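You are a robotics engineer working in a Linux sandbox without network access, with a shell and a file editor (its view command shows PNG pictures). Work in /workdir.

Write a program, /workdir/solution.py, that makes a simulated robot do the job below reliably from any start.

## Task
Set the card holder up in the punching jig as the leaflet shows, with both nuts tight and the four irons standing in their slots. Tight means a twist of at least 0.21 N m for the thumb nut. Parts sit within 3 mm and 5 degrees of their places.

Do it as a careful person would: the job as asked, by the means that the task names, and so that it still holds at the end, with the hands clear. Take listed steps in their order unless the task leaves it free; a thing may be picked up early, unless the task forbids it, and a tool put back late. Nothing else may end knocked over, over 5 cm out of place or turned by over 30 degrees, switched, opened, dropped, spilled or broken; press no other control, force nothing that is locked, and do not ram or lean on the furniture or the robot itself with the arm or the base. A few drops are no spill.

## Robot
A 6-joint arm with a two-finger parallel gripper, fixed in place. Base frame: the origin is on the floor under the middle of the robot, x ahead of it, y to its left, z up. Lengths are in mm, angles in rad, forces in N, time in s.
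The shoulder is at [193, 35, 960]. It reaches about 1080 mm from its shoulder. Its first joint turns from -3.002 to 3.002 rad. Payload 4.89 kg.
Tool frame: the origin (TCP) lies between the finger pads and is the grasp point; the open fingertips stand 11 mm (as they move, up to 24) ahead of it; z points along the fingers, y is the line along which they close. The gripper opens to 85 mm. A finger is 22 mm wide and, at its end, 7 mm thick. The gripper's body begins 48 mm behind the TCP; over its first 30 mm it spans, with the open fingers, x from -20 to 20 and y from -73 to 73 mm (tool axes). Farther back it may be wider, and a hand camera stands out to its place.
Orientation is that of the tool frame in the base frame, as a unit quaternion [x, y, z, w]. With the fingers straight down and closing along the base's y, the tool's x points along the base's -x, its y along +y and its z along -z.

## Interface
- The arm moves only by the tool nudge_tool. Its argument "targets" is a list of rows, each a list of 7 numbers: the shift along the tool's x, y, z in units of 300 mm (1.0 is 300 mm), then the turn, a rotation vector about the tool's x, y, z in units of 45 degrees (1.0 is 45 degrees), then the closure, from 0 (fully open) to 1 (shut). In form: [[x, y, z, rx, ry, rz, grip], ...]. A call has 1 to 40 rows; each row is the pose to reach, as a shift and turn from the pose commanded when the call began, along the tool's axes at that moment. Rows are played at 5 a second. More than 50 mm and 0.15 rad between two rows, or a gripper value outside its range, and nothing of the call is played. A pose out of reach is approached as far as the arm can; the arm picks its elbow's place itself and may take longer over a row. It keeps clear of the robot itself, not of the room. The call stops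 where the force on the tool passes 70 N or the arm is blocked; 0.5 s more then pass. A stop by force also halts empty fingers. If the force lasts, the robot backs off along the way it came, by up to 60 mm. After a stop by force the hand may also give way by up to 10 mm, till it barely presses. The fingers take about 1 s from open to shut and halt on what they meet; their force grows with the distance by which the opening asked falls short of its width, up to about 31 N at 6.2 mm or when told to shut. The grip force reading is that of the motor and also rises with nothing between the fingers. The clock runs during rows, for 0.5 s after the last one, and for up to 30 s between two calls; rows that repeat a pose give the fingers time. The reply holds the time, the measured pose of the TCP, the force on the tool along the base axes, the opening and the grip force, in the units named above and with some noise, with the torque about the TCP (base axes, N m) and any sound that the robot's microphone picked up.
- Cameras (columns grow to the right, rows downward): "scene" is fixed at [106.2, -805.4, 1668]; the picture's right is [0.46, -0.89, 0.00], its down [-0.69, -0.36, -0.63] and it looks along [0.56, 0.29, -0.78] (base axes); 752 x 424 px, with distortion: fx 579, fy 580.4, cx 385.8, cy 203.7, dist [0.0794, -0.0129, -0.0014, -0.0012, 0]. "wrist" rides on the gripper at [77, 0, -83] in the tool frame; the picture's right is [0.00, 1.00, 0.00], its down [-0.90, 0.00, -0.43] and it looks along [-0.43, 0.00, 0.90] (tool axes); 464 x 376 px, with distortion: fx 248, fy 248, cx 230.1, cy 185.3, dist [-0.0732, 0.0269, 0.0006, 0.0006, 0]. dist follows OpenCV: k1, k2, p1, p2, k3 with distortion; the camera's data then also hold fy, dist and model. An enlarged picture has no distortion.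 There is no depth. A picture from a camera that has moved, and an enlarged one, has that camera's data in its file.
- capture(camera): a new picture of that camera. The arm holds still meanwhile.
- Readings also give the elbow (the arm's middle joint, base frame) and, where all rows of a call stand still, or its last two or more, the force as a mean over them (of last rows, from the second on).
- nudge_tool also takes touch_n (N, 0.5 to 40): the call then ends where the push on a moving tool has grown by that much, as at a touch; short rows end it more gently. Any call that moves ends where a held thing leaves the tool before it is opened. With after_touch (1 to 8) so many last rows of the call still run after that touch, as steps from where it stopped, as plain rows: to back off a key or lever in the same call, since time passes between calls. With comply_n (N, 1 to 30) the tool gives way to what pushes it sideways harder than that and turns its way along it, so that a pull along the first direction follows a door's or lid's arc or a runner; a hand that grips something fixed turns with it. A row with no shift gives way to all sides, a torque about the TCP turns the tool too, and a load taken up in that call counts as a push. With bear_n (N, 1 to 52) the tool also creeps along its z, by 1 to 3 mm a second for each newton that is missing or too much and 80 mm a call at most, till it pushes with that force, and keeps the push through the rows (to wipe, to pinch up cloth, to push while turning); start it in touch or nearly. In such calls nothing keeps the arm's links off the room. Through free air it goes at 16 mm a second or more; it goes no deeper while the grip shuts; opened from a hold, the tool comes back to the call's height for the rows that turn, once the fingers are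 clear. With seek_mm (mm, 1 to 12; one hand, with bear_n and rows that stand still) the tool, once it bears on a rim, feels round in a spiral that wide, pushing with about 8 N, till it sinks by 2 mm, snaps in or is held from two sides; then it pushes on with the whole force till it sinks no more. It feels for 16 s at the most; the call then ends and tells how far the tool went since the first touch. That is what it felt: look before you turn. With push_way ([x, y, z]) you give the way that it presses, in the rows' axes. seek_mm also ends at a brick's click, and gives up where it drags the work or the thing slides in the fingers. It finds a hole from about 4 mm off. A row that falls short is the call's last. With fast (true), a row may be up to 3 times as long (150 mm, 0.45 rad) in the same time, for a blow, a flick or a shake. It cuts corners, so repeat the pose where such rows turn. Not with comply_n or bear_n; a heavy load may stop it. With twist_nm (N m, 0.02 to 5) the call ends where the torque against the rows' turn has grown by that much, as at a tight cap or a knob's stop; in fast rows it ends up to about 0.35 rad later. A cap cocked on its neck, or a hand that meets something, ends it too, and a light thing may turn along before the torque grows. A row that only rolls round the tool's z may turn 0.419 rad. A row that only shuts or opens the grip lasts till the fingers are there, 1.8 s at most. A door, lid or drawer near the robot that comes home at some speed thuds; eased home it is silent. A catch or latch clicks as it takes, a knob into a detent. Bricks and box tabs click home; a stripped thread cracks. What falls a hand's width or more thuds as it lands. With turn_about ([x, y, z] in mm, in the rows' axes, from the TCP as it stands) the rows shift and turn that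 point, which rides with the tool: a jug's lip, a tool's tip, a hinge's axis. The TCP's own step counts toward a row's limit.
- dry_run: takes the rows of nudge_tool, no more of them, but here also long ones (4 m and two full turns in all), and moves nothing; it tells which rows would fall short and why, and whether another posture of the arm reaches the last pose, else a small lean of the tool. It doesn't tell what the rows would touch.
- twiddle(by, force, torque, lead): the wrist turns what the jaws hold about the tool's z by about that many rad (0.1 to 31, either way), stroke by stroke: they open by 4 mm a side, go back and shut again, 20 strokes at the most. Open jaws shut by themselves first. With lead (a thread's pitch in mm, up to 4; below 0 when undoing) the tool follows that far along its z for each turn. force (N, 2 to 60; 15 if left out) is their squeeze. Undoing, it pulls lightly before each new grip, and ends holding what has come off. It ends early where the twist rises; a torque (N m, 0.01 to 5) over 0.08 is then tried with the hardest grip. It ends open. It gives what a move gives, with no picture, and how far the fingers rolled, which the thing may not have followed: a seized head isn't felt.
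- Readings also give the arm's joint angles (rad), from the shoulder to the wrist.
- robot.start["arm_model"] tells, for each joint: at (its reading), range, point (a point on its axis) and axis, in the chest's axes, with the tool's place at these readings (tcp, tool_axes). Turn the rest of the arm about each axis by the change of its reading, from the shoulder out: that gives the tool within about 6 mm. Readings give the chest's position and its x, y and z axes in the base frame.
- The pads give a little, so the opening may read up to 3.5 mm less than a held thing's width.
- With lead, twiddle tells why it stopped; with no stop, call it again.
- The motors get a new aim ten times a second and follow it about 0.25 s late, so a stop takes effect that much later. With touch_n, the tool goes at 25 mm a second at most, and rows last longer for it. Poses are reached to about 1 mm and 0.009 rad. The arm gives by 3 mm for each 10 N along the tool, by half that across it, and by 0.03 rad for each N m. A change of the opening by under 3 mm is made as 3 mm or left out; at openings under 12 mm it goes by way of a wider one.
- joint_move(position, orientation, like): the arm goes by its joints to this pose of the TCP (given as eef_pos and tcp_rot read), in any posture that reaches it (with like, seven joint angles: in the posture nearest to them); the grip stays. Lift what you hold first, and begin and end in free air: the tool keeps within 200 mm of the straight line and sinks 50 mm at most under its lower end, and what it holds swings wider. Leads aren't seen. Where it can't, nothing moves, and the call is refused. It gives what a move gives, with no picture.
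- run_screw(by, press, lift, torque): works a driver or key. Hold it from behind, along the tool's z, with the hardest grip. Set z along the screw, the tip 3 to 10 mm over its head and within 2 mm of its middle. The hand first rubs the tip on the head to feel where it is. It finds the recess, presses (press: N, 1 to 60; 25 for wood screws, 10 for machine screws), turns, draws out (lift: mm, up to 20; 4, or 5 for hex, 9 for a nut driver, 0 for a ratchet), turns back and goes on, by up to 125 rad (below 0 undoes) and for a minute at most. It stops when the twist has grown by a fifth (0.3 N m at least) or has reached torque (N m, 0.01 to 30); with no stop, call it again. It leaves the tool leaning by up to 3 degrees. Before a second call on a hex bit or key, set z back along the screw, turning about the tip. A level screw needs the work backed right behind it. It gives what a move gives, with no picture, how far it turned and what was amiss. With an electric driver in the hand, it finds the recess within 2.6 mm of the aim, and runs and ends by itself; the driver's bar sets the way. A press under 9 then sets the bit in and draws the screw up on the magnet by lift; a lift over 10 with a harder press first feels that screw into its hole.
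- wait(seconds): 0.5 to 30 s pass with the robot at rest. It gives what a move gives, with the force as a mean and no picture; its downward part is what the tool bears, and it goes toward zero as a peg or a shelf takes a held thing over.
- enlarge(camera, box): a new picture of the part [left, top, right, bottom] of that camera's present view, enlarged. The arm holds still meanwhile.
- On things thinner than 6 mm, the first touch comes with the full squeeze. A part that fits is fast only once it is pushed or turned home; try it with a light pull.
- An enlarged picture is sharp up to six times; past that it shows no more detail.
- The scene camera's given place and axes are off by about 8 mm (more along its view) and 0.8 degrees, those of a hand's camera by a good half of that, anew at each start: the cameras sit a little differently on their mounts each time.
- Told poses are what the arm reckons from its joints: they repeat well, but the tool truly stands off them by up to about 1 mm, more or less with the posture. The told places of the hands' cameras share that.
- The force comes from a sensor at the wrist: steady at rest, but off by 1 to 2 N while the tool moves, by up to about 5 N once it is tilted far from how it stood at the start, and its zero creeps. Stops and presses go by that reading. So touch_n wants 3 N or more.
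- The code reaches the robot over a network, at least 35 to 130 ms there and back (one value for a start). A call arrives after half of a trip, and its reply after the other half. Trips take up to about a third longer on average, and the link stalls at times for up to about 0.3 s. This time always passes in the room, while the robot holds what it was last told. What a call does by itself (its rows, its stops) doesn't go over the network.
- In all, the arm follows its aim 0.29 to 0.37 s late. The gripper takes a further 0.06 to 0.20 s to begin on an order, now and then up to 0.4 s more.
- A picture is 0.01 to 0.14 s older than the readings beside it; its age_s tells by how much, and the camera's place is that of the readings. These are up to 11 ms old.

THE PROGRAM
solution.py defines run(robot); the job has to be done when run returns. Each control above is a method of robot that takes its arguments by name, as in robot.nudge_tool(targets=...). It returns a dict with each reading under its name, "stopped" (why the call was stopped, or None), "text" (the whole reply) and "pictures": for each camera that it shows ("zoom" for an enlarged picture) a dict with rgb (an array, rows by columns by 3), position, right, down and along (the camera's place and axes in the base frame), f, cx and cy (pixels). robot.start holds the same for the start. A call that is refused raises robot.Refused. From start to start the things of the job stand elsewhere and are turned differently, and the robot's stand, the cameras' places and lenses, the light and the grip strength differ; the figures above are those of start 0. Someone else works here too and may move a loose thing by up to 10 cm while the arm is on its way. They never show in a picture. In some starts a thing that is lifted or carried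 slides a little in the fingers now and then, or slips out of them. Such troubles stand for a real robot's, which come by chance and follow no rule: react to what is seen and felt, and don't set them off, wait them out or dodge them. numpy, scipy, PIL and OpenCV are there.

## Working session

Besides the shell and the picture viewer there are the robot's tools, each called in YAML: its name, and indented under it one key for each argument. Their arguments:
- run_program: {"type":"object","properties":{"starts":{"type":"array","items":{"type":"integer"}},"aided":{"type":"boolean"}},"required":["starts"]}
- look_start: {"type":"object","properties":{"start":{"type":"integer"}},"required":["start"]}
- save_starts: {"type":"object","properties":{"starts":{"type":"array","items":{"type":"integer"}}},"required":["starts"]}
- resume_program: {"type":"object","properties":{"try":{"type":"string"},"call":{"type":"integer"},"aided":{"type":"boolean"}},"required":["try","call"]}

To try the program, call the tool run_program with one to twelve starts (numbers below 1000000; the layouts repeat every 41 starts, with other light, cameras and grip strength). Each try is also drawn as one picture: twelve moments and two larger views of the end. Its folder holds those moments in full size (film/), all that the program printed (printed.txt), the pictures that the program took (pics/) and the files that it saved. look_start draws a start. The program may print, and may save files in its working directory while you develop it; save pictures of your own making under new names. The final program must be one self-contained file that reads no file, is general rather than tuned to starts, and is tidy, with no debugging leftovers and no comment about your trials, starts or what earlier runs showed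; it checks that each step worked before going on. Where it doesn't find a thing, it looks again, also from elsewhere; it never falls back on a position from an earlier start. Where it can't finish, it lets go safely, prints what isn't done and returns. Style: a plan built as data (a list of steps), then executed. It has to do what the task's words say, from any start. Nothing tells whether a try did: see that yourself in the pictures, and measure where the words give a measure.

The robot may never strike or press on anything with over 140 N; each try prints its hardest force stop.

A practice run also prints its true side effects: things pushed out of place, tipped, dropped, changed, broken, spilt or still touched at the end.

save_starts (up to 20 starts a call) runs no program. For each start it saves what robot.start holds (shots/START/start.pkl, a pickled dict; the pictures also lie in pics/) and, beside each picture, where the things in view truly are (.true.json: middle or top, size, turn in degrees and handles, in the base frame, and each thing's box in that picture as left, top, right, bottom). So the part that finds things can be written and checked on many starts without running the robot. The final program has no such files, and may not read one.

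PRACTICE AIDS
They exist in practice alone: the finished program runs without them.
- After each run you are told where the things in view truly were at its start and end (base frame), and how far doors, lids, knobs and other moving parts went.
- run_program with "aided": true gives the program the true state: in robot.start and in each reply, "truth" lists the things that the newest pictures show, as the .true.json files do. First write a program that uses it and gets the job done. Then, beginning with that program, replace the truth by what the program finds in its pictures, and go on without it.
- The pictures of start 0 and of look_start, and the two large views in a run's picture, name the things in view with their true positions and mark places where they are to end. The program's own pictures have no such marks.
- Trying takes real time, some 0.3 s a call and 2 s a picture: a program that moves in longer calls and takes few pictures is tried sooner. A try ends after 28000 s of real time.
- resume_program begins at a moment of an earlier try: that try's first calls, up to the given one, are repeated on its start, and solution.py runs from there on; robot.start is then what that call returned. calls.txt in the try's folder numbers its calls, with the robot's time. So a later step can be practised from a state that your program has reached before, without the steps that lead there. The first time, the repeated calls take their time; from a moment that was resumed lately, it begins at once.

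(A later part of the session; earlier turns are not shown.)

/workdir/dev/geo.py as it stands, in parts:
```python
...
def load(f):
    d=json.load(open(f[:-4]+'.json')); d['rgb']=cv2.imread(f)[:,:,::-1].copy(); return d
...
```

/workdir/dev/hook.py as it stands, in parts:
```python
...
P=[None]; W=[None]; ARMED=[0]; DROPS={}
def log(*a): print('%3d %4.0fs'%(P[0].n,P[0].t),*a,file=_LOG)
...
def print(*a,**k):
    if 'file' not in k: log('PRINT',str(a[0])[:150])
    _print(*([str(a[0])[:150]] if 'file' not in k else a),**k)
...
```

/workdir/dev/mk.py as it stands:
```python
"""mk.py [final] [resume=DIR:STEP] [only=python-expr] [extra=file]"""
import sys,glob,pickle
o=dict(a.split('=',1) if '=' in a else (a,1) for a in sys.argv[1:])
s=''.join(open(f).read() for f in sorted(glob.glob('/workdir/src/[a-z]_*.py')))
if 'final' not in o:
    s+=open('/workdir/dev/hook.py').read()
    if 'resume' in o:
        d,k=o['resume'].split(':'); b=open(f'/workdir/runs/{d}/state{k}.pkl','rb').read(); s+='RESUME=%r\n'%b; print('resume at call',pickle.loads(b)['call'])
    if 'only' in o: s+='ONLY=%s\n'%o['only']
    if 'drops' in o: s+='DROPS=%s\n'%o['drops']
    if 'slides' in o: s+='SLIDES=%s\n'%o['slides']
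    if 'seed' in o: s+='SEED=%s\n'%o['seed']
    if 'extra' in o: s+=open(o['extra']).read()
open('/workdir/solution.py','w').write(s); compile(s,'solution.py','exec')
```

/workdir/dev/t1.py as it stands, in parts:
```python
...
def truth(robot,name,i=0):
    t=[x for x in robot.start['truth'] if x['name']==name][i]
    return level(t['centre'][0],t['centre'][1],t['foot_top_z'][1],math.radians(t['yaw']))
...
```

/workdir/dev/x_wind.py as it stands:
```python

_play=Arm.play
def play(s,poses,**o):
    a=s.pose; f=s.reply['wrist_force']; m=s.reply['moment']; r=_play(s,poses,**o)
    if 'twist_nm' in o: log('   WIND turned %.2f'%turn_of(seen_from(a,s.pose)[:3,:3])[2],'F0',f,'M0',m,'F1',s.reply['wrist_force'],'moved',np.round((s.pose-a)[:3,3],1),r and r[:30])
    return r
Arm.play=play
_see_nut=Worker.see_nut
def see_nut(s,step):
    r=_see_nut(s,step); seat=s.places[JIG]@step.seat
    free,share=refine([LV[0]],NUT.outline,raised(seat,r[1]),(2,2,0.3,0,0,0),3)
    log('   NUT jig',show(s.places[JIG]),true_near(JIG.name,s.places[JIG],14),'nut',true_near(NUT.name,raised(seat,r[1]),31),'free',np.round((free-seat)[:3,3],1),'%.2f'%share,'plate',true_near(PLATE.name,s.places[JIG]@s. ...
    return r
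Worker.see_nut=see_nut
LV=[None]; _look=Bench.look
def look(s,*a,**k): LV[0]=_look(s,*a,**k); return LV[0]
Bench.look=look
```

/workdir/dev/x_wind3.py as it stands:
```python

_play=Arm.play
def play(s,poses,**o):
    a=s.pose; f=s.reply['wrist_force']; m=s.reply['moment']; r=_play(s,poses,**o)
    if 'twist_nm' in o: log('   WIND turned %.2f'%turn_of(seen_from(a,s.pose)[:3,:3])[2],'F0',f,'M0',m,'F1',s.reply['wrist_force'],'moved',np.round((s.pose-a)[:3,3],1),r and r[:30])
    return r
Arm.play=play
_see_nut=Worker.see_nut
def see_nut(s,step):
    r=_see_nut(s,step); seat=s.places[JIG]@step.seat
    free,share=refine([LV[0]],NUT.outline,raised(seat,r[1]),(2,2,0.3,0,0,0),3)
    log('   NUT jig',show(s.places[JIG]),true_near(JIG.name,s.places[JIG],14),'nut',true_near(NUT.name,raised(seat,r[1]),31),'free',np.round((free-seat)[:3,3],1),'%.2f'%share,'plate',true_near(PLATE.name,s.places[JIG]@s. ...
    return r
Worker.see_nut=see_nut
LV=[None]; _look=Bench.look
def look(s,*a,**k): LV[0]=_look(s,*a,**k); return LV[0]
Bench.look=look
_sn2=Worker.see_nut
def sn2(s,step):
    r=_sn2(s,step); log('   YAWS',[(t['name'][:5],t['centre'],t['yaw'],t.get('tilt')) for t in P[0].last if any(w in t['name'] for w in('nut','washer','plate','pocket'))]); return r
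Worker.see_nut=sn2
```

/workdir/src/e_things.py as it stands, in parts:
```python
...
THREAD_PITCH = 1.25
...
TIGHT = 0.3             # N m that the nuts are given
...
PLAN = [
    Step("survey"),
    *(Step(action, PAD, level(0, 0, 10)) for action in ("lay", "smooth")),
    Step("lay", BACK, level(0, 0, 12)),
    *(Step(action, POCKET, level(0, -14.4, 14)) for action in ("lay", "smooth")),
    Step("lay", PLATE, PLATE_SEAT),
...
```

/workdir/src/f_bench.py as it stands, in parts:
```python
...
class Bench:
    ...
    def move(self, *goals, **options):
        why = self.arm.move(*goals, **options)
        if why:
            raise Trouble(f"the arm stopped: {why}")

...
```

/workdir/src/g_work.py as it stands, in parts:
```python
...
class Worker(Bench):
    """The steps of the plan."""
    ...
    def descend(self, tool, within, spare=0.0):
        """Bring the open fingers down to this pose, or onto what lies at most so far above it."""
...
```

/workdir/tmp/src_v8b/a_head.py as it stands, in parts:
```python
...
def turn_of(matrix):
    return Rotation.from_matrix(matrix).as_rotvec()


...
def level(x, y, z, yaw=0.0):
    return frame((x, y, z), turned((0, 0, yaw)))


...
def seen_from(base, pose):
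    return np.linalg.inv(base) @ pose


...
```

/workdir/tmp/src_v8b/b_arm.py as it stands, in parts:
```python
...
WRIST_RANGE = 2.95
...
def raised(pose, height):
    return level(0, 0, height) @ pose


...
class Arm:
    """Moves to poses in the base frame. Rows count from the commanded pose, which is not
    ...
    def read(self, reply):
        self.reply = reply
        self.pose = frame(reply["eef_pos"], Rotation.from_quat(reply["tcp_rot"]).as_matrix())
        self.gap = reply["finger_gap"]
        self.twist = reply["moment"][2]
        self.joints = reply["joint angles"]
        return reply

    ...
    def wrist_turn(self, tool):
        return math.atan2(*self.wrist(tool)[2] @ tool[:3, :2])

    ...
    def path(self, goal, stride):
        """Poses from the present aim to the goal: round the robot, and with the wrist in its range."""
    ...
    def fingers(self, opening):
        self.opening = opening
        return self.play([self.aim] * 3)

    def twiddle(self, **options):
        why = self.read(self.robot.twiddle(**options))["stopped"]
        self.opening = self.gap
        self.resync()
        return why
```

```bash
cd /workdir && cat runs/065_start411/log.txt | grep -v "glance" | cut -c1-330 | head -80
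```

```text
284    0s STEP 13 screw home the left thumb nut (real 910s)
287  757s  nut rise 0.4 0.83 0.83 0.20
287  757s    NUT jig [669.2 -310.0 763.3 y-89.6 t0.0] T[ 0.8 -0.   0.7] y-0 t0 nut T[ 1.1 -0.5  0.5] y19 t0 free [-0.7  0.   0.6] 0.83 plate T[ 1.  -0.4 -1.3] y-0 t0
287  757s    YAWS [('brown', [656.0, -310.0, 777.0], -90.0, 0), ('clear', [670.0, -311.0, 798.0], -90.0, 0), ('fibre', [656.0, -256.0, 786.0], -30.0, 0), ('fibre', [656.0, -365.0, 786.0], -30.0, 0), ('thumb', [656.0, -256.0, 803.0], 19.0, 0), ('thumb', [656.0, -365.0, 804.0], 0.0, 0)]
292  772s    MOMENT [-0.09, -0.02, -0.25] 27.2 25.9
292  772s    WIND turned 2.31 F0 [2.2, -0.7, 1.1] M0 [-0.07, -0.04, 0.02] F1 [0.8, 1.5, 0.8] moved [-0.1  1.  -0.2] None
294  775s STEP 14 screw home the right thumb nut (real 959s)
298  779s  nut rise 0.8 0.87 0.90 0.11
298  779s    NUT jig [669.1 -309.3 763.3 y-89.7 t0.0] T[ 0.9 -0.7  0.7] y-0 t0 nut T[ 0.7 -1.1  0.1] y-8 t0 free [-0.9 -0.7  1.1] 0.88 plate T[ 1.1 -0.1 -2.3] y-0 t1
298  779s    YAWS [('brown', [655.0, -310.0, 777.0], -90.0, 1), ('clear', [670.0, -310.0, 798.0], -90.0, 1), ('fibre', [656.0, -256.0, 785.0], -30.0, 1), ('fibre', [656.0, -364.0, 786.0], -30.0, 0), ('thumb', [656.0, -255.0, 803.0], 142.0, 0), ('thumb', [656.0, -365.0, 804.0], 172.0, 0)]
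306  795s    STOP nudge_tool stopped in row 8: the torque grew by the amount asked; the commanded p [655.7, -364.0, 831.0]
306  795s    MOMENT [-0.01, -0.01, 0.08] 27.2 25.7
306  795s    WIND turned 0.56 F0 [1.7, -0.4, 1.4] M0 [-0.09, -0.07, 0.0] F1 [-0.2, -0.5, 0.7] moved [ 0.1 -0.3 -0.3] stopped in row 8: the torque g
308  799s STEP 15 tighten the left thumb nut (real 1048s)
312  802s  nut rise 0.0 0.89 0.89 0.05
312  802s    NUT jig [669.6 -309.7 763.3 y-89.3 t0.0] T[ 0.4 -0.3  0.7] y-1 t0 nut T[ 1.   0.4 -0.1] y28 t0 free [-1.  -0.1  0.3] 0.91 plate T[ 0.6  0.3 -2.3] y-0 t0
312  802s    YAWS [('brown', [656.0, -310.0, 777.0], -90.0, 0), ('clear', [670.0, -310.0, 798.0], -90.0, 0), ('fibre', [656.0, -256.0, 785.0], -30.0, 0), ('fibre', [657.0, -364.0, 786.0], -30.0, 0), ('thumb', [656.0, -255.0, 803.0], -151.0, 0), ('thumb', [656.0, -365.0, 803.0], 136.0, 0)]
317  820s    MOMENT [0.04, 0.25, 0.12] 27.2 25.6
317  820s    WIND turned 0.68 F0 [-6.9, 4.1, 6.3] M0 [-0.07, 0.1, 0.1] F1 [-5.3, 4.7, 4.5] moved [-0.2  0.5  0. ] None
325  828s  nut rise -0.9 0.73 0.77 0.07
325  828s    NUT jig [666.3 -306.8 763.3 y-87.4 t0.0] T[-0.3 -1.2  0.7] y-1 t0 nut T[ 0.2 -0.   0.8] y6 t0 free [-0.9 -0.2 -0.6] 0.85 plate T[ 0.9  0.4 -2.3] y-0 t0
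325  828s    YAWS [('brown', [652.0, -308.0, 777.0], -89.0, 0), ('clear', [667.0, -307.0, 798.0], -88.0, 0), ('fibre', [651.0, -253.0, 785.0], -28.0, 0), ('fibre', [655.0, -362.0, 786.0], -28.0, 0), ('thumb', [650.0, -253.0, 803.0], -171.0, 0), ('thumb', [654.0, -363.0, 803.0], 140.0, 0)]
329  842s    MOMENT [-0.02, -0.02, 0.12] 27.6 25.5
329  842s    WIND turned 0.68 F0 [-4.8, 2.7, 4.0] M0 [0.02, 0.08, 0.14] F1 [-3.8, 3.1, 4.2] moved [0.3 0.2 0. ] None
337  850s  nut rise -0.8 0.76 0.78 0.09
337  850s    NUT jig [662.9 -304.3 763.3 y-85.8 t0.0] T[ 0.1 -0.7  0.7] y-0 t0 nut T[ 0.1 -0.1  0.7] y-4 t0 free [-0.9 -0.4 -0.5] 0.79 plate T[ 1.3 -0.2 -2.3] y-0 t0
337  850s    YAWS [('brown', [649.0, -306.0, 777.0], -87.0, 0), ('clear', [664.0, -305.0, 798.0], -86.0, 0), ('fibre', [646.0, -251.0, 785.0], -26.0, 0), ('fibre', [653.0, -360.0, 786.0], -26.0, 0), ('thumb', [645.0, -251.0, 803.0], -180.0, 0), ('thumb', [653.0, -360.0, 803.0], 146.0, 0)]
344  869s    MOMENT [-0.13, 0.01, -0.06] 27.2 25.8
344  869s    WIND turned 0.69 F0 [-5.5, 1.7, 4.1] M0 [-0.14, 0.11, 0.08] F1 [-2.2, 1.3, 0.7] moved [0.4 0.1 0.1] None
353  878s  nut rise -0.9 0.78 0.74 0.08
353  878s    NUT jig [658.4 -301.1 763.3 y-83.4 t0.0] T[ 0.6 -0.9  0.7] y-1 t0 nut T[ 0.8 -0.5  0.8] y-15 t0 free [-0.8 -0.4 -0.6] 0.83 plate T[ 0.8 -0.3 -2.3] y-0 t0
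353  878s    YAWS [('brown', [644.0, -304.0, 777.0], -85.0, 1), ('clear', [659.0, -302.0, 798.0], -84.0, 0), ('fibre', [640.0, -249.0, 785.0], -24.0, 0), ('fibre', [651.0, -357.0, 786.0], -24.0, 0), ('thumb', [639.0, -249.0, 803.0], 172.0, 0), ('thumb', [651.0, -358.0, 803.0], 145.0, 0)]
357  893s    MOMENT [-0.06, 0.07, -0.05] 28.0 25.7
357  893s    WIND turned 0.68 F0 [-3.9, 0.7, 0.9] M0 [-0.09, 0.07, 0.13] F1 [-5.9, 3.6, 4.9] moved [-0.1  0.3 -0.2] None
365  901s  nut rise -0.5 0.82 0.82 0.09
365  901s    NUT jig [653.7 -298.1 763.3 y-80.7 t0.0] T[ 0.3 -0.9  0.7] y-0 t0 nut T[ 0.9 -0.4  0.4] y-7 t0 free [-1.  -0.4 -0.1] 0.87 plate T[ 1.4 -0.3 -2.3] y-0 t0
365  901s    YAWS [('brown', [639.0, -302.0, 777.0], -83.0, 0), ('clear', [655.0, -299.0, 798.0], -81.0, 0), ('fibre', [633.0, -247.0, 785.0], -21.0, 0), ('fibre', [649.0, -354.0, 786.0], -21.0, 0), ('thumb', [632.0, -247.0, 803.0], -178.0, 0), ('thumb', [648.0, -355.0, 803.0], 145.0, 0)]
371  920s    MOMENT [-0.12, 0.09, -0.15] 27.6 25.2
371  920s    WIND turned 0.67 F0 [-8.0, 3.2, 7.8] M0 [0.09, 0.13, 0.04] F1 [-3.7, 3.2, 0.4] moved [-0.1  0.7  0.1] None
379  927s  nut rise -0.8 0.82 0.82 0.04
379  927s    NUT jig [649.9 -295.5 763.3 y-78.8 t0.0] T[ 0.1 -0.5  0.7] y-0 t0 nut T[ 0.5 -0.2  0.7] y-16 t0 free [-0.9 -0.4 -0.4] 0.84 plate T[ 1.2  0.1 -2.3] y-0 t0
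379  927s    YAWS [('brown', [635.0, -299.0, 777.0], -81.0, 0), ('clear', [651.0, -296.0, 798.0], -79.0, 0), ('fibre', [627.0, -245.0, 785.0], -19.0, 0), ('fibre', [647.0, -352.0, 786.0], -19.0, 0), ('thumb', [626.0, -245.0, 803.0], 175.0, 0), ('thumb', [646.0, -353.0, 803.0], 156.0, 0)]
387  947s    MOMENT [-0.08, 0.0, 0.02] 28.0 25.8
387  947s    WIND turned 0.68 F0 [-4.4, 1.1, 0.8] M0 [-0.09, 0.0, 0.12] F1 [-4.0, 1.9, 1.5] moved [-0.4  0.1 -0.1] None
395  955s  nut rise -0.5 0.83 0.83 0.03
395  955s    NUT jig [645.0 -293.2 763.3 y-76.3 t0.0] T[-0.  -0.8  0.7] y-1 t0 nut T[ 0.5 -0.5  0.4] y-19 t0 free [-0.9 -0.5 -0.2] 0.85 plate T[ 1.  -0.2 -2.3] y-0 t0
395  955s    YAWS [('brown', [631.0, -298.0, 777.0], -79.0, 0), ('clear', [646.0, -294.0, 798.0], -77.0, 0), ('fibre', [620.0, -244.0, 785.0], -17.0, 0), ('fibre', [644.0, -349.0, 786.0], -17.0, 0), ('thumb', [619.0, -244.0, 803.0], 175.0, 0), ('thumb', [644.0, -350.0, 803.0], 159.0, 0)]
400  971s    MOMENT [-0.09, -0.02, -0.03] 28.0 26.3
400  971s    WIND turned 0.68 F0 [-5.6, 2.0, 3.5] M0 [-0.05, 0.08, 0.11] F1 [-2.4, 1.5, 0.1] moved [-0.5  0.5  0.1] None
410  981s  nut rise -1.0 0.79 0.83 0.08
410  981s    NUT jig [640.7 -290.9 763.3 y-74.1 t0.0] T[ 0.3 -1.1  0.7] y0 t0 nut T[ 0.8 -0.7  0.9] y-16 t0 free [-1.2 -0.2 -0.5] 0.86 plate T[ 0.4  0.6 -2.3] y-1 t0
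410  981s    YAWS [('brown', [627.0, -296.0, 777.0], -76.0, 0), ('clear', [641.0, -291.0, 798.0], -75.0, 0), ('fibre', [614.0, -242.0, 785.0], -15.0, 0), ('fibre', [642.0, -347.0, 786.0], -14.0, 0), ('thumb', [613.0, -243.0, 803.0], -180.0, 0), ('thumb', [642.0, -348.0, 803.0], 160.0, 0)]
414  995s    MOMENT [-0.01, -0.01, -0.01] 28.0 25.8
414  995s    WIND turned 0.68 F0 [-5.3, 1.6, 2.9] M0 [-0.04, 0.05, 0.08] F1 [-4.1, 3.5, 0.5] moved [-0.1  0.9 -0.4] None
422 1004s    TRUTH clear guide plate [636.0, -288.0, 798.0] -73.0 0
422 1004s    TRUTH thumb nut [606.0, -240.0, 803.0] -176.0 0
423 1004s    TRUTH punching jig [635.0, -287.0, 775.0] -73.0 0
423 1004s    TRUTH punching pad [636.0, -287.0, 769.0] -72.0 0
423 1004s    TRUTH fibre washer [607.0, -239.0, 785.0] -13.0 0
423 1004s    TRUTH fibre washer [638.0, -343.0, 786.0] -12.0 0
423 1004s    TRUTH thumb nut [638.0, -344.0, 803.0] 164.0 0
423 1004s    TRUTH leather tray [636.0, 5.0, 756.0] -90.0 0
423 1004s  nut rise -0.1 0.76 0.85 0.11
423 1004s    NUT jig [635.6 -287.9 763.3 y-72.3 t0.0] T[-0.6  0.9  0.7] y-1 t0 nut T[ 0.4  0.2 -0. ] y-14 t0 free [-1.6  0.4  0.4] 0.93 plate T[ 0.4  1.5 -2.3] y-1 t0
423 1004s    YAWS [('brown', [622.0, -292.0, 777.0], -74.0, 0), ('clear', [636.0, -287.0, 798.0], -73.0, 0), ('fibre', [607.0, -239.0, 785.0], -13.0, 0), ('fibre', [638.0, -343.0, 786.0], -12.0, 0), ('thumb', [606.0, -240.0, 803.0], -176.0, 0), ('thumb', [638.0, -344.0, 803.0], 164.0, 0)]
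430 1019s    STOP nudge_tool stopped in row 14: the torque grew by the amount asked; the commanded  [603.0, -237.7, 829.2]
430 1019s    MOMENT [-0.1, -0.07, -0.13] 27.2 25.6
430 1019s    WIND turned 0.23 F0 [-8.1, 7.9, 3.3] M0 [0.23, 0.13, 0.02] F1 [-1.1, 0.6, 0.4] moved [-0.8 -0.4 -0.6] stopped in row 14: the torque 
432 1022s STEP 16 tighten the right thumb nut (real 1951s)
439 1028s  nut rise -0.8 0.68 0.68 0.05
439 1028s    NUT jig [633.9 -284.2 763.3 y-72.2 t0.0] T[ 0.1 -0.8  0.7] y-1 t0 nut T[-0.3 -0.6  1.7] y-23 t0 free [-0.8 -1.  -0.4] 0.82 plate T[ 1.1 -0.2 -2.3] y-1 t0
439 1028s    YAWS [('brown', [620.0, -290.0, 777.0], -74.0, 0), ('clear', [635.0, -285.0, 798.0], -73.0, 0), ('fibre', [606.0, -237.0, 785.0], -13.0, 0), ('fibre', [637.0, -341.0, 786.0], -12.0, 0), ('thumb', [605.0, -237.0, 803.0], -169.0, 0), ('thumb', [637.0, -341.0, 803.0], 175.0, 0)]
445 1039s    STOP nudge_tool stopped in row 4: the torque grew by the amount asked; the commanded p [637.5, -340.9, 828.9]
445 1039s    MOMENT [-0.01, -0.04, -0.07] 27.2 26.6
445 1039s    WIND turned 0.02 F0 [-0.7, 0.1, 0.7] M0 [0.0, -0.04, 0.03] F1 [-0.5, 0.0, 0.7] moved [0. 0. 0.] stopped in row 4: the torque g
448 1045s END real 1975s
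```

```bash
cd /workdir && cat > dev/x_wind4.py <<'EOF'

def yw(): return [(t['name'][:3],t['centre'][2],t['yaw'],t.get('tilt')) for t in P[0].last if any(w in t['name'] for w in('nut','plate'))]
def probe(s,step):
    arm=s.arm
    tool,rise=s.see_nut(step); log('start',yw())
    wrist=arm.wrist_turn(tool); turns=np.clip(wrist+np.arange(-1.2,1.2,.1),-WRIST_RANGE,WRIST_RANGE)-wrist
    s.descend(tool@level(0,0,0,turns[0]),0.35)
    m0=np.array(arm.reply['moment']); f0=np.array(arm.reply['wrist_force']); arm.fingers(0); base=arm.aim
    log('  closed',np.round(arm.pose[:3,:3].T@(arm.reply['wrist_force']-f0),1),np.round(arm.reply['moment']-m0,2),arm.gap,yw())
    for a in np.arange(0,2.3,.2):
        arm.play([base@level(0,0,THREAD_PITCH*t/6.283,t) for t in a+np.array([.1,.2])])
        log('  seg %.2f'%(a+.2),np.round(arm.reply['wrist_force']-f0,1),np.round(arm.reply['moment']-m0,2),arm.gap,yw())
    arm.fingers(40); log('open',yw())
    for k in range(4): arm.fingers(40); log('wait',yw())
    s.move(raised(arm.aim,30),stride=15); log('up',yw())
    for k in range(4): arm.fingers(40); log('wait',yw())
Worker.screw_home=probe
EOF
python3 dev/mk.py resume=063_start411:13 'only=[13]' extra=dev/x_wind4.py
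```

```text
resume at call 284
```

resume_program:
  try: "061_start411"
  call: 341
  aided: true

```text
start 411: the program ran to its end; ended at 798 s after 31 calls; force stops 0; side effects: none; picture: runs/066_start411/film.png
truly, at the start (base frame, mm): punching jig middle [670.0, -310.0, 775.0], turned -90.0 degrees; punching pad middle [638.0, 118.0, 760.0], turned -88.0 degrees; tan back panel middle [637.0, -7.0, 764.0], turned -92.0 degrees; brown pocket panel middle [637.0, -132.0, 764.0], turned -87.0 degrees; clear guide plate middle [611.0, -510.0, 779.0], turned -89.0 degrees; fibre washer middle [536.0, -466.0, 765.0], turned -89.0 degrees; fibre washer middle [536.0, -516.0, 765.0], turned -89.0 degrees; narrow stitching iron middle [534.0, -656.0, 807.0], turned -89.0 degrees; narrow stitching iron middle [533.0, -566.0, 807.0], turned -89.0 degrees; wide stitching iron middle [534.0, -701.0, 807.0], turned -89.0 degrees; wide stitching iron middle [533.0, -611.0, 807.0], turned -89.0 degrees; thumb nut middle [617.0, -630.0, 770.0], turned -89.0 degrees; thumb nut middle [618.0, -690.0, 770.0], turned -89.0 degrees; leather tray middle [637.0, -7.0, 756.0], turned -90.0 degrees
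truly, at the end (base frame, mm): punching jig middle [669.0, -309.0, 775.0], turned -90.0 degrees; punching pad middle [669.0, -309.0, 769.0], turned -89.0 degrees; tan back panel middle [669.0, -310.0, 775.0], turned -90.0 degrees; brown pocket panel middle [655.0, -310.0, 777.0], turned -90.0 degrees; clear guide plate middle [670.0, -309.0, 798.0], turned -90.0 degrees; fibre washer middle [655.0, -255.0, 785.0], turned -29.0 degrees; fibre washer middle [656.0, -364.0, 786.0], turned -31.0 degrees; narrow stitching iron middle [534.0, -656.0, 807.0], turned -89.0 degrees; narrow stitching iron middle [533.0, -566.0, 807.0], turned -89.0 degrees; wide stitching iron middle [534.0, -701.0, 807.0], turned -89.0 degrees; wide stitching iron middle [533.0, -611.0, 807.0], turned -89.0 degrees; thumb nut middle [654.0, -255.0, 803.0], turned 149.0 degrees; thumb nut middle [655.0, -364.0, 803.0], turned 149.0 degrees; leather tray middle [637.0, -7.0, 756.0], turned -90.0 degrees; leather card holder middle [956.0, -182.0, 751.0], turned -69.0 degrees; tape backing scrap middle [938.0, -401.0, 750.0], its own corners [[922.0, -399.0, 750.0], [923.0, -408.0, 750.0], [952.0, -403.0, 750.0], [950.0, -396.0, 750.0]], 100% lying open
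```

```bash
cd /workdir && cat runs/066_start411/log.txt | cut -c1-200
```

```text
284    0s STEP 13 screw home the left thumb nut (real 0s)
287  757s  nut rise 0.3 0.83 0.83 0.25
287  757s start [('cle', 798.0, -90.0, 0), ('thu', 803.0, 19.0, 0), ('thu', 804.0, 0.0, 0)]
292  768s   closed [ 0.2 -2.  -0.4] [ 0.  -0.1  0. ] 27.6 [('cle', 798.0, -90.0, 0), ('thu', 803.0, 19.0, 0), ('thu', 804.0, 0.0, 0)]
293  769s   seg 0.20 [ 0.6 -0.2 -0.1] [0.02 0.04 0.  ] 27.6 [('cle', 798.0, -90.0, 0), ('thu', 803.0, 7.0, 0), ('thu', 804.0, 0.0, 0)]
294  770s   seg 0.40 [-0.4  0.3  0.2] [-0.02 -0.03  0.02] 27.6 [('cle', 798.0, -90.0, 0), ('thu', 803.0, -4.0, 0), ('thu', 804.0, 0.0, 0)]
295  771s   seg 0.60 [-0.1  0.1  0.1] [ 0.02 -0.01  0.  ] 27.6 [('cle', 798.0, -90.0, 0), ('thu', 803.0, -15.0, 0), ('thu', 804.0, 0.0, 0)]
296  772s   seg 0.80 [-0.1 -0.1  0. ] [0.06 0.   0.03] 27.6 [('cle', 798.0, -90.0, 0), ('thu', 803.0, -27.0, 0), ('thu', 804.0, 0.0, 0)]
297  774s   seg 1.00 [0.1 0.2 0.2] [0.   0.02 0.03] 27.6 [('cle', 798.0, -90.0, 1), ('thu', 803.0, -38.0, 0), ('thu', 804.0, 0.0, 0)]
298  775s   seg 1.20 [0.1 0.5 0.1] [-0.04  0.03 -0.03] 27.6 [('cle', 798.0, -90.0, 1), ('thu', 803.0, -50.0, 0), ('thu', 804.0, 0.0, 0)]
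299  776s   seg 1.40 [-0.8  1.6  0.9] [-0.11 -0.03 -0.08] 27.6 [('cle', 798.0, -90.0, 1), ('thu', 803.0, -60.0, 0), ('thu', 804.0, 0.0, 0)]
300  777s   seg 1.60 [-0.3  0.6  0. ] [-0.03  0.05 -0.13] 27.2 [('cle', 798.0, -90.0, 1), ('thu', 803.0, -71.0, 0), ('thu', 804.0, 0.0, 0)]
301  778s   seg 1.80 [0.  1.2 0.4] [-0.04  0.01 -0.17] 27.2 [('cle', 798.0, -90.0, 1), ('thu', 803.0, -81.0, 0), ('thu', 804.0, 0.0, 0)]
302  779s   seg 2.00 [-1.3  2.1  0. ] [-0.02  0.09 -0.31] 27.2 [('cle', 798.0, -90.0, 1), ('thu', 803.0, -95.0, 0), ('thu', 804.0, 0.0, 0)]
303  780s   seg 2.20 [ 1.7 -0.2 -0.5] [ 0.03 -0.07 -0.16] 28.0 [('cle', 798.0, -90.0, 1), ('thu', 803.0, -121.0, 0), ('thu', 804.0, 0.0, 0)]
304  781s   seg 2.40 [-0.2  0.2  1.1] [ 0.    0.18 -0.32] 27.2 [('cle', 798.0, -90.0, 1), ('thu', 803.0, -146.0, 0), ('thu', 804.0, -10.0, 0)]
305  783s open [('cle', 798.0, -90.0, 1), ('thu', 803.0, 169.0, 1), ('thu', 804.0, -45.0, 0)]
306  784s wait [('cle', 798.0, -90.0, 1), ('thu', 802.0, 148.0, 1), ('thu', 804.0, -89.0, 0)]
307  786s wait [('cle', 798.0, -90.0, 1), ('thu', 803.0, 148.0, 1), ('thu', 804.0, -130.0, 0)]
308  787s wait [('cle', 798.0, -90.0, 1), ('thu', 803.0, 148.0, 1), ('thu', 804.0, -166.0, 0)]
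309  788s wait [('cle', 798.0, -90.0, 1), ('thu', 803.0, 148.0, 0), ('thu', 803.0, 160.0, 0)]
310  790s up [('cle', 798.0, -90.0, 0), ('thu', 803.0, 148.0, 0), ('thu', 803.0, 150.0, 0)]
311  791s wait [('cle', 798.0, -90.0, 0), ('thu', 803.0, 148.0, 0), ('thu', 803.0, 150.0, 0)]
312  792s wait [('cle', 798.0, -90.0, 0), ('thu', 803.0, 148.0, 0), ('thu', 803.0, 149.0, 0)]
313  794s wait [('cle', 798.0, -90.0, 0), ('thu', 803.0, 148.0, 0), ('thu', 803.0, 149.0, 0)]
314  795s wait [('cle', 798.0, -90.0, 0), ('thu', 803.0, 148.0, 0), ('thu', 803.0, 149.0, 0)]
315  798s END real 136s
```

```bash
cd /workdir && cat > dev/ny.py <<'EOF'
import pickle,sys,glob,re,numpy as np,os
for run in sys.argv[1:]:
    try: L=open(run+'/log.txt').read()
    except: continue
    steps=[(int(m[1]),m[2]) for m in re.finditer(r'^ *(\d+) +\d+s STEP \d+ (.*?) \(',L,re.M)]
    if not any('screw home' in s for _,s in steps): continue
    f=open(run+'/truth.pkl','rb'); T=[]
    while 1:
        try: T.append(pickle.load(f))
        except: break
    if not T: continue
    out=[]; last=None
    for n,tr in T:
        st=[s for c,s in steps if c<n][-1]
        if not any(w in st for w in('screw home','tighten','gauge')): continue
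        jig=[t for t in tr if t['name']=='punching jig']; nuts=[t for t in tr if t['name']=='thumb nut']
        if not jig or len(nuts)<2: continue
        j=jig[0]; a=np.radians(j['yaw']); nuts.sort(key=lambda t:(np.subtract(t['centre'],j['centre'])[:2])@(np.cos(a),np.sin(a)))
        v=tuple(int((t['yaw']-j['yaw'])%360) for t in nuts); key=(st,v)
        if key!=last: out.append('%s%s:%d,%d'%(st[0],'L' if 'left' in st else 'R' if 'right' in st else '',*v))
        last=key
    print(os.path.basename(run),' '.join(out))
EOF
python3 dev/ny.py runs/05[5-9]* runs/06[0-3]*
```

```text
060_start330 sL:188,75 sL:56,75 sL:283,75 sL:151,75 sR:73,75 sR:73,304 sR:73,171 tL:74,84 tR:66,84 rL:66,69 rR:66,69 g:66,67
060_start334 sL:49,133 sL:277,133 sL:146,133 sL:14,133 sL:242,133 sR:128,133 sR:128,1 sR:128,230 sR:128,100 tL:128,93 tR:110,93 tR:110,55 tR:110,16 tR:110,338 tR:110,298 tR:110,259 tR:110,220 tR:110,181 tR:110,142 tR:110,103 tR:110,64 tR:110,26 tR:110,347 tR:110,308 tR:110,268 tR:110,229 tR:110,190 tR:110,151 tR:110,114 tR:110,75 tR:110,36 tR:110,357 tR:110,318 tR:110,279 tR:110,239 tR:113,200 tR:114,162 tR:115,122 rL:115,118 rR:114,118 g:114,118
060_start339 sL:324,98 sL:192,98 sL:60,98 sL:288,98 sR:241,98 sR:241,326 sR:241,194 sR:241,62 sR:242,290 tL:242,283 tR:238,283 rL:238,271 rR:237,271 g:237,271
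060_start343 sL:141,90 sL:11,90 sL:239,90 sL:104,90 sR:73,90 sR:73,318 sR:73,190 tL:75,83 tR:67,83 rL:67,68 rR:65,68 g:66,67
060_start351 sL:336,102 sL:205,102 sL:73,102 sL:302,102 sL:168,101 sL:40,101 sR:13,101 sR:14,330 sR:14,197 sR:14,66 sR:14,294 sR:15,162 tL:16,98 tR:15,98 rL:15,82 rR:14,82 g:14,81
060_start356 sL:4,289 sR:4,289 sR:4,160 sR:4,28 sR:4,255 tL:4,236 tR:4,236 rL:4,219 rR:4,219 g:4,217
062_start452 sL:280,134 sL:148,134 sL:15,134 sL:244,134 sL:112,134 sR:74,134 sR:74,2 sR:74,230 sR:75,99 tL:75,83 tR:66,83 rL:66,69 rR:65,69 g:65,67
062_start453 sL:343,271 sL:212,271 sL:80,271 sL:309,271 sL:177,271 sR:65,271 sR:66,139 sR:66,11 sR:66,239 sR:66,104 sR:66,333 sR:66,200 sR:66,70 sR:66,298 sR:68,165 tL:71,98 tR:69,98 rL:69,83 rR:67,83 g:67,83
062_start457 sL:75,269 sL:303,269 sL:171,269 sR:69,269 sR:69,137 sR:69,5 sR:70,233 tL:72,141 tR:69,141 rL:69,129 rR:68,129 g:68,121
062_start460 sL:239,170 sL:106,170 sL:335,170 sL:203,170 sL:72,170 sR:70,170 sR:70,41 sR:70,269 sR:70,135 tL:70,112 tR:64,112 rL:64,98 rR:64,98 g:64,97
062_start464 sL:75,136 sL:304,136 sL:173,136 sR:68,136 sR:68,4 sR:68,232 tL:70,112 tR:68,112 rL:68,99 rR:67,99 g:67,98
062_start466 sL:265,65 sL:133,65 sL:1,65 sL:229,65 sL:100,65 sR:73,65 sR:73,292 sR:73,161 sR:73,30 sR:73,257 sR:74,126 tL:74,97 tR:65,97 rL:65,81 rR:65,81 g:65,80
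062_start471 sL:254,323 sL:123,323 sL:351,323 sR:250,323 sR:250,191 sR:250,59 sR:252,287 tL:252,280 tR:247,280 rL:247,264 rR:245,264 g:245,263
062_start477 sL:273,23 sL:140,23 sL:10,23 sR:245,23 sR:245,251 sR:245,120 sR:246,347 tL:246,263 tR:245,263 rL:245,248 rR:245,248 g:245,245
063_start411 sL:198,119 sL:66,119 sL:295,119 sL:163,119 sR:67,119 sR:67,346 sR:67,214 tL:69,103 tR:66,103 rL:66,89 rR:66,89 g:66,88
063_start423 sL:221,135 sL:89,135 sL:317,135 sL:185,135 sR:67,135 sR:67,3 sR:67,231 sR:70,100 tL:70,78 tR:63,78 rL:63,70 rR:63,70 g:63,68
```

```bash
cd /workdir && cat > dev/ny2.py <<'EOF'
import pickle,sys,glob,re,numpy as np,os
for run in sys.argv[1:]:
    try: L=open(run+'/log.txt').read()
    except: continue
    steps=[(int(m[1]),m[2]) for m in re.finditer(r'^ *(\d+) +\d+s STEP \d+ (.*?) \(',L,re.M)]
    if not any('screw home' in s for _,s in steps): continue
    f=open(run+'/truth.pkl','rb'); T=[]
    while 1:
        try: T.append(pickle.load(f))
        except: break
    if not T: continue
    out=[]; last=None; jy=None
    for n,tr in T:
        st=[s for c,s in steps if c<n][-1]
        if not any(w in st for w in('run down','gauge')): continue
        jig=[t for t in tr if t['name']=='punching jig']
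        if not jig: continue
        j=jig[0]; jy=j['yaw']; a=np.radians(j['yaw']); nuts=[t for t in tr if t['name']=='thumb nut' and t['centre'][2]>795]
        nuts.sort(key=lambda t:(np.subtract(t['centre'],j['centre'])[:2])@(np.cos(a),np.sin(a)))
        if not nuts: continue
        if 'left' in st: nuts=nuts[:1]
        if 'right' in st: nuts=nuts[-1:]
        v=tuple('%d@%d'%((t['yaw']-j['yaw'])%360,t['centre'][2]-800) for t in nuts); key=(st,v)
        if key!=last and not (st[0]=='g' and last[0][0]=='g'): out.append('%s%s'%('L' if 'left' in st else 'R' if 'right' in st else 'end ',','.join(v)))
        last=key
    rises=re.findall(r'STEP \d+ retighten.*?nut rise (\S+)',L,re.S)
    print(os.path.basename(run),'jig',jy,' '.join(out),rises)
EOF
python3 dev/ny2.py runs/04* runs/05* runs/06[0-3]* 2>&1 | cut -c1-200
```

```text
042_start86 jig -8.0 L285@4 R270@10 R90@7 R270@4 []
044_start86 jig -8.0 L285@4 R269@10 R89@7 R269@4 []
046_start124 jig -90.0 L75@10 L255@7 L208@5 R105@10 R286@7 R220@5 ['0.4', '0.4']
046_start127 jig -8.0 L285@10 L105@7 L15@4 R269@10 R90@7 R343@4 ['0.2', '0.5']
046_start132 jig -90.0 L75@10 L256@7 L138@4 R105@10 R285@7 R301@5 ['0.3', '-0.0']
046_start133 jig -90.0 L75@10 L255@7 L75@4 R90@10 R270@7 R157@4 ['0.5', '0.6']
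046_start138 jig -90.0 L75@10 L256@7 L160@4 R106@10 R286@7 R285@5 ['0.2', '0.1']
046_start140 jig -34.0 L75@10 L255@7 L75@4 R90@10 R270@7 R171@4 ['0.6', '0.1']
046_start141 jig -90.0 L75@10 L255@7 R75@10 R255@7 ['-0.2', '-0.7']
046_start86 jig -9.0 L286@10 L106@7 L354@4 R270@10 R90@7 R18@5 ['0.0', '-0.1']
049_start22 jig -99.0 L75@10 L255@7 L150@4 R75@10 R256@7 R159@4 end 63@3,67@3 ['0.2', '0.2']
049_start24 jig -90.0 L75@10 L255@7 L143@4 R75@10 R255@7 R75@4 end 66@3,65@3 ['0.4', '0.5']
049_start26 jig 53.0 L255@10 L75@7 L255@4 R255@10 R76@7 R11@5 end 245@3,247@3 ['0.5', '-0.1']
049_start28 jig -11.0 L255@10 L76@7 L335@4 R286@10 R105@7 R23@4 end 248@3,276@3 ['0.0', '-0.2']
051_start166 jig -173.0 L75@10 L255@7 L102@4 R143@10 R323@7 R270@5 end 66@3,136@3 ['0.3', '0.1']
051_start170 jig -99.0 L75@10 L255@7 L209@5 R75@10 R255@7 R219@5 end 66@3,66@3 ['0.2', '0.2']
051_start175 jig 16.0 L255@10 L75@7 L255@4 R255@10 R75@7 R352@4 end 247@3,246@3 ['0.4', '0.3']
051_start179 jig -90.0 L75@10 L256@7 L200@5 R104@10 R285@7 R342@5 end 66@3,97@3 ['0.1', '-0.3']
051_start183 jig -110.0 L75@10 L255@7 L171@4 R76@10 R256@7 end 67@3,68@3 ['0.6', '-1.2']
051_start186 jig -99.0 L76@10 L256@7 L318@5 R75@10 R256@7 R298@5 end 63@3,65@3 ['-0.1', '-0.0']
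051_start190 jig 53.0 L255@10 L75@7 L255@4 R256@10 R75@7 R2@5 end 245@3,247@3 ['0.7', '0.2']
051_start192 jig -11.0 L256@10 L76@7 L296@4 R256@10 R75@7 R268@4 end 246@3,247@3 ['0.2', '0.4']
052_start206 jig -90.0 L75@10 L255@7 L125@4 R90@10 R270@7 R150@4 end 64@3,81@3 ['0.3', '0.5']
052_start209 jig -8.0 L255@10 L76@7 L255@4 R270@10 R90@7 R302@4 end 239@3,263@3 ['0.8', '0.6']
052_start213 jig 10.0 L75@10 L255@7 L76@4 R104@10 R285@7 R5@5 end 64@3,97@3 ['0.8', '0.0']
052_start217 jig -81.0 L74@10 L254@7 L208@5 R74@10 R254@7 R144@4 end 65@3,66@3 ['0.2', '0.2']
052_start221 jig -45.0 L75@10 L255@7 L266@5 R75@10 R256@7 R76@4 end 67@3,67@3 ['0.2', '0.4']
052_start228 jig 156.0 L106@10 L353@8 R353@8 end 79@3 ['-2.4']
060_start330 jig -173.0 L75@10 L256@7 L188@5 R76@10 R256@7 R75@4 end 66@3,67@3 ['0.3', '0.4']
060_start334 jig -99.0 L134@10 L315@7 L49@5 R75@10 R255@7 R133@4 end 114@3,118@-1 ['0.0', '-3.1']
060_start339 jig 16.0 L246@10 L68@7 L324@4 R277@10 R98@7 R98@5 end 237@3,271@3 ['-0.1', '0.1']
060_start343 jig -90.0 L75@10 L255@7 L141@4 R75@10 R256@7 R90@4 end 66@3,67@3 ['0.5', '0.6']
060_start351 jig 156.0 L21@10 L202@7 L335@5 R91@10 R271@7 R102@5 end 14@3,81@3 ['-0.4', '-0.6']
060_start356 jig -11.0 R254@10 R75@7 R289@4 end 217@3 ['-0.2']
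062_start452 jig -90.0 L75@10 L255@7 L280@5 R75@10 R256@7 R134@4 end 65@3,67@3 ['0.0', '-0.0']
062_start453 jig -173.0 L76@10 L256@7 L344@5 R90@10 R271@7 end 67@3,83@3 ['-0.3', '-0.8']
062_start457 jig -99.0 L76@10 L255@7 L75@4 R135@10 R314@7 R269@5 end 68@3,121@3 ['0.7', '0.1']
062_start460 jig -90.0 L74@10 L254@7 L239@5 R105@10 R285@7 R170@4 end 64@3,97@3 ['0.1', '0.5']
062_start464 jig -90.0 L75@10 L256@7 L75@4 R105@10 R286@7 R136@4 end 67@3,98@3 ['0.6', '0.8']
062_start466 jig -90.0 L76@10 L255@7 L265@5 R90@10 R271@7 R65@5 end 65@3,80@3 ['-0.0', '-0.5']
062_start471 jig 10.0 L255@10 L74@7 L255@4 R271@10 R91@7 R323@4 end 245@3,263@3 ['0.6', '0.4']
062_start477 jig 54.0 L255@10 L75@7 L273@4 R254@10 R75@7 R23@5 end 245@3,245@3 ['0.2', '-0.1']
063_start411 jig -90.0 L75@10 L255@7 L198@5 R97@10 R278@7 R119@4 end 66@3,88@3 ['0.3', '0.2']
063_start423 jig -90.0 L75@10 L255@7 L221@5 R75@10 R255@7 R135@4 end 63@3,68@3 ['0.1', '0.2']
```

```bash
cd /workdir && cat runs/061_start411/printed.txt; cp dev/x_wind.py dev/x_wind3.py; cat > dev/x_wind5.py <<'EOF'

def yw(): return [(t['name'][:3],t['centre'][2],t['yaw'],t.get('tilt')) for t in P[0].last if any(w in t['name'] for w in('nut','plate'))]
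_play=Arm.play
def play(s,poses,**o):
    a=s.pose; r=_play(s,poses,**o)
    if 'twist_nm' in o: log('   WIND turned %.2f'%turn_of(seen_from(a,s.pose)[:3,:3])[2],'F1',s.reply['wrist_force'],yw())
    return r
Arm.play=play
_see_nut=Worker.see_nut
def see_nut(s,step):
    r=_see_nut(s,step); log('   YAWS',yw()); return r
Worker.see_nut=see_nut
EOF
cp dev/x_wind5.py dev/x_wind6.py; cat >> dev/x_wind6.py <<'EOF'
_sh=Worker.screw_home
def sh(s,step): _sh(s,PLAN[14] if step is PLAN[13] else PLAN[13])
Worker.screw_home=sh
EOF
python3 dev/mk.py resume=063_start411:13 'only=[13,14,15,16,17,18]' extra=dev/x_wind6.py
```

```text
stand the right narrow stitching iron: the narrow stitching iron does not sit in its place
stand the right narrow stitching iron: the narrow stitching iron does not sit in its place
resume at call 284
```

resume_program:
  try: "061_start411"
  call: 341
  aided: true

```text
start 411: the program ran to its end; ended at 916 s after 88 calls; force stops 0; side effects: none; picture: runs/067_start411/film.png
truly, at the start (base frame, mm): punching jig middle [670.0, -310.0, 775.0], turned -90.0 degrees; punching pad middle [638.0, 118.0, 760.0], turned -88.0 degrees; tan back panel middle [637.0, -7.0, 764.0], turned -92.0 degrees; brown pocket panel middle [637.0, -132.0, 764.0], turned -87.0 degrees; clear guide plate middle [611.0, -510.0, 779.0], turned -89.0 degrees; fibre washer middle [536.0, -466.0, 765.0], turned -89.0 degrees; fibre washer middle [536.0, -516.0, 765.0], turned -89.0 degrees; narrow stitching iron middle [534.0, -656.0, 807.0], turned -89.0 degrees; narrow stitching iron middle [533.0, -566.0, 807.0], turned -89.0 degrees; wide stitching iron middle [534.0, -701.0, 807.0], turned -89.0 degrees; wide stitching iron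 middle [533.0, -611.0, 807.0], turned -89.0 degrees; thumb nut middle [617.0, -630.0, 770.0], turned -89.0 degrees; thumb nut middle [618.0, -690.0, 770.0], turned -89.0 degrees; leather tray middle [637.0, -7.0, 756.0], turned -90.0 degrees
truly, at the end (base frame, mm): punching jig middle [670.0, -310.0, 775.0], turned -90.0 degrees; punching pad middle [670.0, -310.0, 769.0], turned -90.0 degrees; tan back panel middle [671.0, -311.0, 775.0], turned -90.0 degrees; brown pocket panel middle [656.0, -310.0, 777.0], turned -90.0 degrees; clear guide plate middle [670.0, -311.0, 798.0], turned -90.0 degrees; fibre washer middle [656.0, -256.0, 785.0], turned -30.0 degrees; fibre washer middle [656.0, -365.0, 785.0], turned -30.0 degrees; narrow stitching iron middle [534.0, -656.0, 807.0], turned -89.0 degrees; narrow stitching iron middle [533.0, -566.0, 807.0], turned -89.0 degrees; wide stitching iron middle [534.0, -701.0, 807.0], turned -89.0 degrees; wide stitching iron middle [533.0, -611.0, 807.0], turned -89.0 degrees; thumb nut middle [656.0, -256.0, 803.0], turned -26.0 degrees; thumb nut middle [656.0, -365.0, 803.0], turned -7.0 degrees; iron tray middle [582.0, -580.0, 765.0], turned -89.0 degrees; tape backing scrap middle [938.0, -401.0, 750.0], its own corners [[922.0, -399.0, 750.0], [923.0, -408.0, 750.0], [952.0, -403.0, 750.0], [950.0, -396.0, 750.0]], 100% lying open; punching leaflet middle [775.0, -707.0, 883.0], turned -102.0 degrees
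```

```bash
cd /workdir && cat runs/067_start411/log.txt | cut -c1-170
```

```text
284    0s STEP 13 screw home the left thumb nut (real 0s)
288  759s  nut rise 1.0 0.81 0.81 0.81
288  759s    YAWS [('cle', 798.0, -90.0, 0), ('thu', 803.0, 19.0, 0), ('thu', 804.0, 0.0, 0)]
292  773s    MOMENT [-0.05, -0.08, 0.03] 27.6 26.3
292  773s    WIND turned 2.30 F1 [-0.9, 0.2, 0.7] [('cle', 798.0, -90.0, 0), ('thu', 803.0, 19.0, 0), ('thu', 804.0, -132.0, 0)]
297  779s  nut rise 0.3 0.88 0.84 0.81
297  779s    YAWS [('cle', 798.0, -90.0, 0), ('thu', 803.0, 19.0, 0), ('thu', 804.0, -132.0, 0)]
303  795s    MOMENT [-0.01, -0.02, 0.04] 27.6 25.4
303  795s    WIND turned 2.30 F1 [0.2, 0.3, 0.9] [('cle', 798.0, -90.0, 0), ('thu', 803.0, 19.0, 0), ('thu', 803.0, 96.0, 0)]
308  801s  nut rise -0.0 0.78 0.78 0.02
308  801s    YAWS [('cle', 798.0, -90.0, 0), ('thu', 803.0, 19.0, 0), ('thu', 803.0, 96.0, 0)]
314  816s    STOP nudge_tool stopped in row 19: the torque grew by the amount asked; the commanded  [655.9, -364.4, 829.8]
314  816s    MOMENT [-0.07, -0.07, -0.1] 28.0 25.7
314  816s    WIND turned 1.64 F1 [-0.5, 0.5, 0.8] [('cle', 798.0, -90.0, 0), ('thu', 803.0, 19.0, 0), ('thu', 803.0, 3.0, 0)]
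316  819s STEP 14 screw home the right thumb nut (real 105s)
320  822s  nut rise 0.5 0.83 0.83 0.24
320  822s    YAWS [('cle', 798.0, -90.0, 0), ('thu', 803.0, 19.0, 0), ('thu', 803.0, 3.0, 0)]
324  832s    STOP nudge_tool stopped in row 8: the torque grew by the amount asked; the commanded p [654.4, -256.0, 830.2]
324  832s    MOMENT [-0.03, 0.0, -0.09] 27.2 25.9
324  832s    WIND turned 0.59 F1 [-0.2, 0.1, 0.8] [('cle', 798.0, -90.0, 0), ('thu', 803.0, -11.0, 0), ('thu', 803.0, 3.0, 0)]
326  835s STEP 15 tighten the left thumb nut (real 127s)
329  838s  nut rise 0.2 0.89 0.89 0.07
329  838s    YAWS [('cle', 798.0, -90.0, 0), ('thu', 803.0, -11.0, 0), ('thu', 803.0, 3.0, 0)]
334  855s    STOP nudge_tool stopped in row 31: the torque grew by the amount asked; the commanded  [654.6, -255.1, 829.9]
334  855s    MOMENT [0.02, -0.04, -0.05] 27.2 26.1
334  855s    WIND turned 0.57 F1 [-0.7, -0.3, 1.2] [('cle', 798.0, -90.0, 0), ('thu', 803.0, -26.0, 0), ('thu', 803.0, 3.0, 0)]
336  858s STEP 16 tighten the right thumb nut (real 172s)
340  861s  nut rise -0.0 0.81 0.67 0.08
340  861s    YAWS [('cle', 798.0, -90.0, 0), ('thu', 803.0, -26.0, 0), ('thu', 803.0, 3.0, 0)]
344  872s    STOP nudge_tool stopped in row 14: the torque grew by the amount asked; the commanded  [656.1, -364.4, 829.7]
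344  872s    MOMENT [-0.11, -0.07, -0.03] 27.2 26.1
344  872s    WIND turned 0.23 F1 [-0.1, 0.4, 0.8] [('cle', 798.0, -90.0, 0), ('thu', 803.0, -26.0, 0), ('thu', 803.0, -6.0, 0)]
346  875s STEP 17 retighten the left thumb nut (real 203s)
350  878s  nut rise -0.0 0.90 0.90 0.11
350  878s    YAWS [('cle', 798.0, -90.0, 0), ('thu', 803.0, -26.0, 0), ('thu', 803.0, -6.0, 0)]
354  886s    STOP nudge_tool stopped in row 5: the torque grew by the amount asked; the commanded p [654.8, -255.5, 829.9]
354  886s    MOMENT [-0.03, 0.0, -0.11] 27.2 25.5
354  886s    WIND turned 0.05 F1 [-0.2, -0.2, 0.7] [('cle', 798.0, -90.0, 0), ('thu', 803.0, -26.0, 0), ('thu', 803.0, -6.0, 0)]
356  889s STEP 18 retighten the right thumb nut (real 222s)
360  892s  nut rise 0.1 0.83 0.86 0.11
360  892s    YAWS [('cle', 798.0, -90.0, 0), ('thu', 803.0, -26.0, 0), ('thu', 803.0, -6.0, 0)]
369  910s    STOP nudge_tool stopped in row 14: the torque grew by the amount asked; the commanded  [655.4, -364.2, 830.0]
369  910s    MOMENT [-0.15, -0.01, -0.01] 27.2 26.1
369  910s    WIND turned 0.23 F1 [0.1, 0.2, 0.5] [('cle', 798.0, -90.0, 0), ('thu', 803.0, -26.0, 0), ('thu', 803.0, -7.0, 0)]
372  916s END real 254s
```

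```bash
cd /workdir && grep -h "STOP twiddle" runs/05*/log.txt runs/06*/log.txt | cut -c12-110 | sort | uniq -c | sort -rn | head -8; grep -h -A14 "STEP .* start the" runs/062*/log.txt | grep "insert short" | awk '{printf "%s ",$5}'; echo; cp dev/x_wind5.py dev/x_wind6.py; cat >> dev/x_wind6.py <<'EOF'
_sh=Worker.screw_home
def sh(s,step):
    if step is PLAN[13]:
        tool,rise=s.see_nut(PLAN[14]); s.descend(tool,0.35); why=s.arm.twiddle(by=math.radians(275),force=15,torque=TIGHT,lead=THREAD_PITCH); log('TW',why,{k:v for k,v in s.arm.reply.items() if k not in('truth','pictures','text')}, s.arm.reply['text'][:600])
    _sh(s,step)
Worker.screw_home=sh
EOF
python3 dev/mk.py resume=063_start411:13 'only=[13,14,15,16]' extra=dev/x_wind6.py
```

```text
-0.8 -1.0 -0.4 -1.1 -0.4 -0.8 -0.9 -0.9 -1.0 1.8 -1.0 -0.8 0.1 -0.6 -0.2 -0.5 
resume at call 284
```

resume_program:
  try: "061_start411"
  call: 341
  aided: true

```text
start 411: the program ran to its end; ended at 881 s after 60 calls; force stops 0; side effects: none; picture: runs/068_start411/film.png
truly, at the start (base frame, mm): punching jig middle [670.0, -310.0, 775.0], turned -90.0 degrees; punching pad middle [638.0, 118.0, 760.0], turned -88.0 degrees; tan back panel middle [637.0, -7.0, 764.0], turned -92.0 degrees; brown pocket panel middle [637.0, -132.0, 764.0], turned -87.0 degrees; clear guide plate middle [611.0, -510.0, 779.0], turned -89.0 degrees; fibre washer middle [536.0, -466.0, 765.0], turned -89.0 degrees; fibre washer middle [536.0, -516.0, 765.0], turned -89.0 degrees; narrow stitching iron middle [534.0, -656.0, 807.0], turned -89.0 degrees; narrow stitching iron middle [533.0, -566.0, 807.0], turned -89.0 degrees; wide stitching iron middle [534.0, -701.0, 807.0], turned -89.0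 degrees; wide stitching iron middle [533.0, -611.0, 807.0], turned -89.0 degrees; thumb nut middle [617.0, -630.0, 770.0], turned -89.0 degrees; thumb nut middle [618.0, -690.0, 770.0], turned -89.0 degrees; leather tray middle [637.0, -7.0, 756.0], turned -90.0 degrees
truly, at the end (base frame, mm): punching jig middle [670.0, -310.0, 775.0], turned -90.0 degrees; punching pad middle [670.0, -310.0, 769.0], turned -90.0 degrees; tan back panel middle [670.0, -310.0, 775.0], turned -90.0 degrees; brown pocket panel middle [656.0, -310.0, 777.0], turned -90.0 degrees; clear guide plate middle [670.0, -311.0, 798.0], turned -90.0 degrees; fibre washer middle [656.0, -256.0, 785.0], turned -30.0 degrees; fibre washer middle [655.0, -365.0, 785.0], turned -30.0 degrees; narrow stitching iron middle [534.0, -656.0, 807.0], turned -89.0 degrees; narrow stitching iron middle [533.0, -566.0, 807.0], turned -89.0 degrees; wide stitching iron middle [534.0, -701.0, 807.0], turned -89.0 degrees; wide stitching iron middle [533.0, -611.0, 807.0], turned -89.0 degrees; thumb nut middle [656.0, -256.0, 803.0], turned -34.0 degrees; thumb nut middle [656.0, -365.0, 803.0], turned -5.0 degrees; iron tray middle [582.0, -580.0, 765.0], turned -89.0 degrees; tape backing scrap middle [938.0, -401.0, 750.0], its own corners [[922.0, -399.0, 750.0], [923.0, -408.0, 750.0], [952.0, -403.0, 750.0], [950.0, -396.0, 750.0]], 100% lying open; punching leaflet middle [775.0, -707.0, 883.0], turned -102.0 degrees
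```

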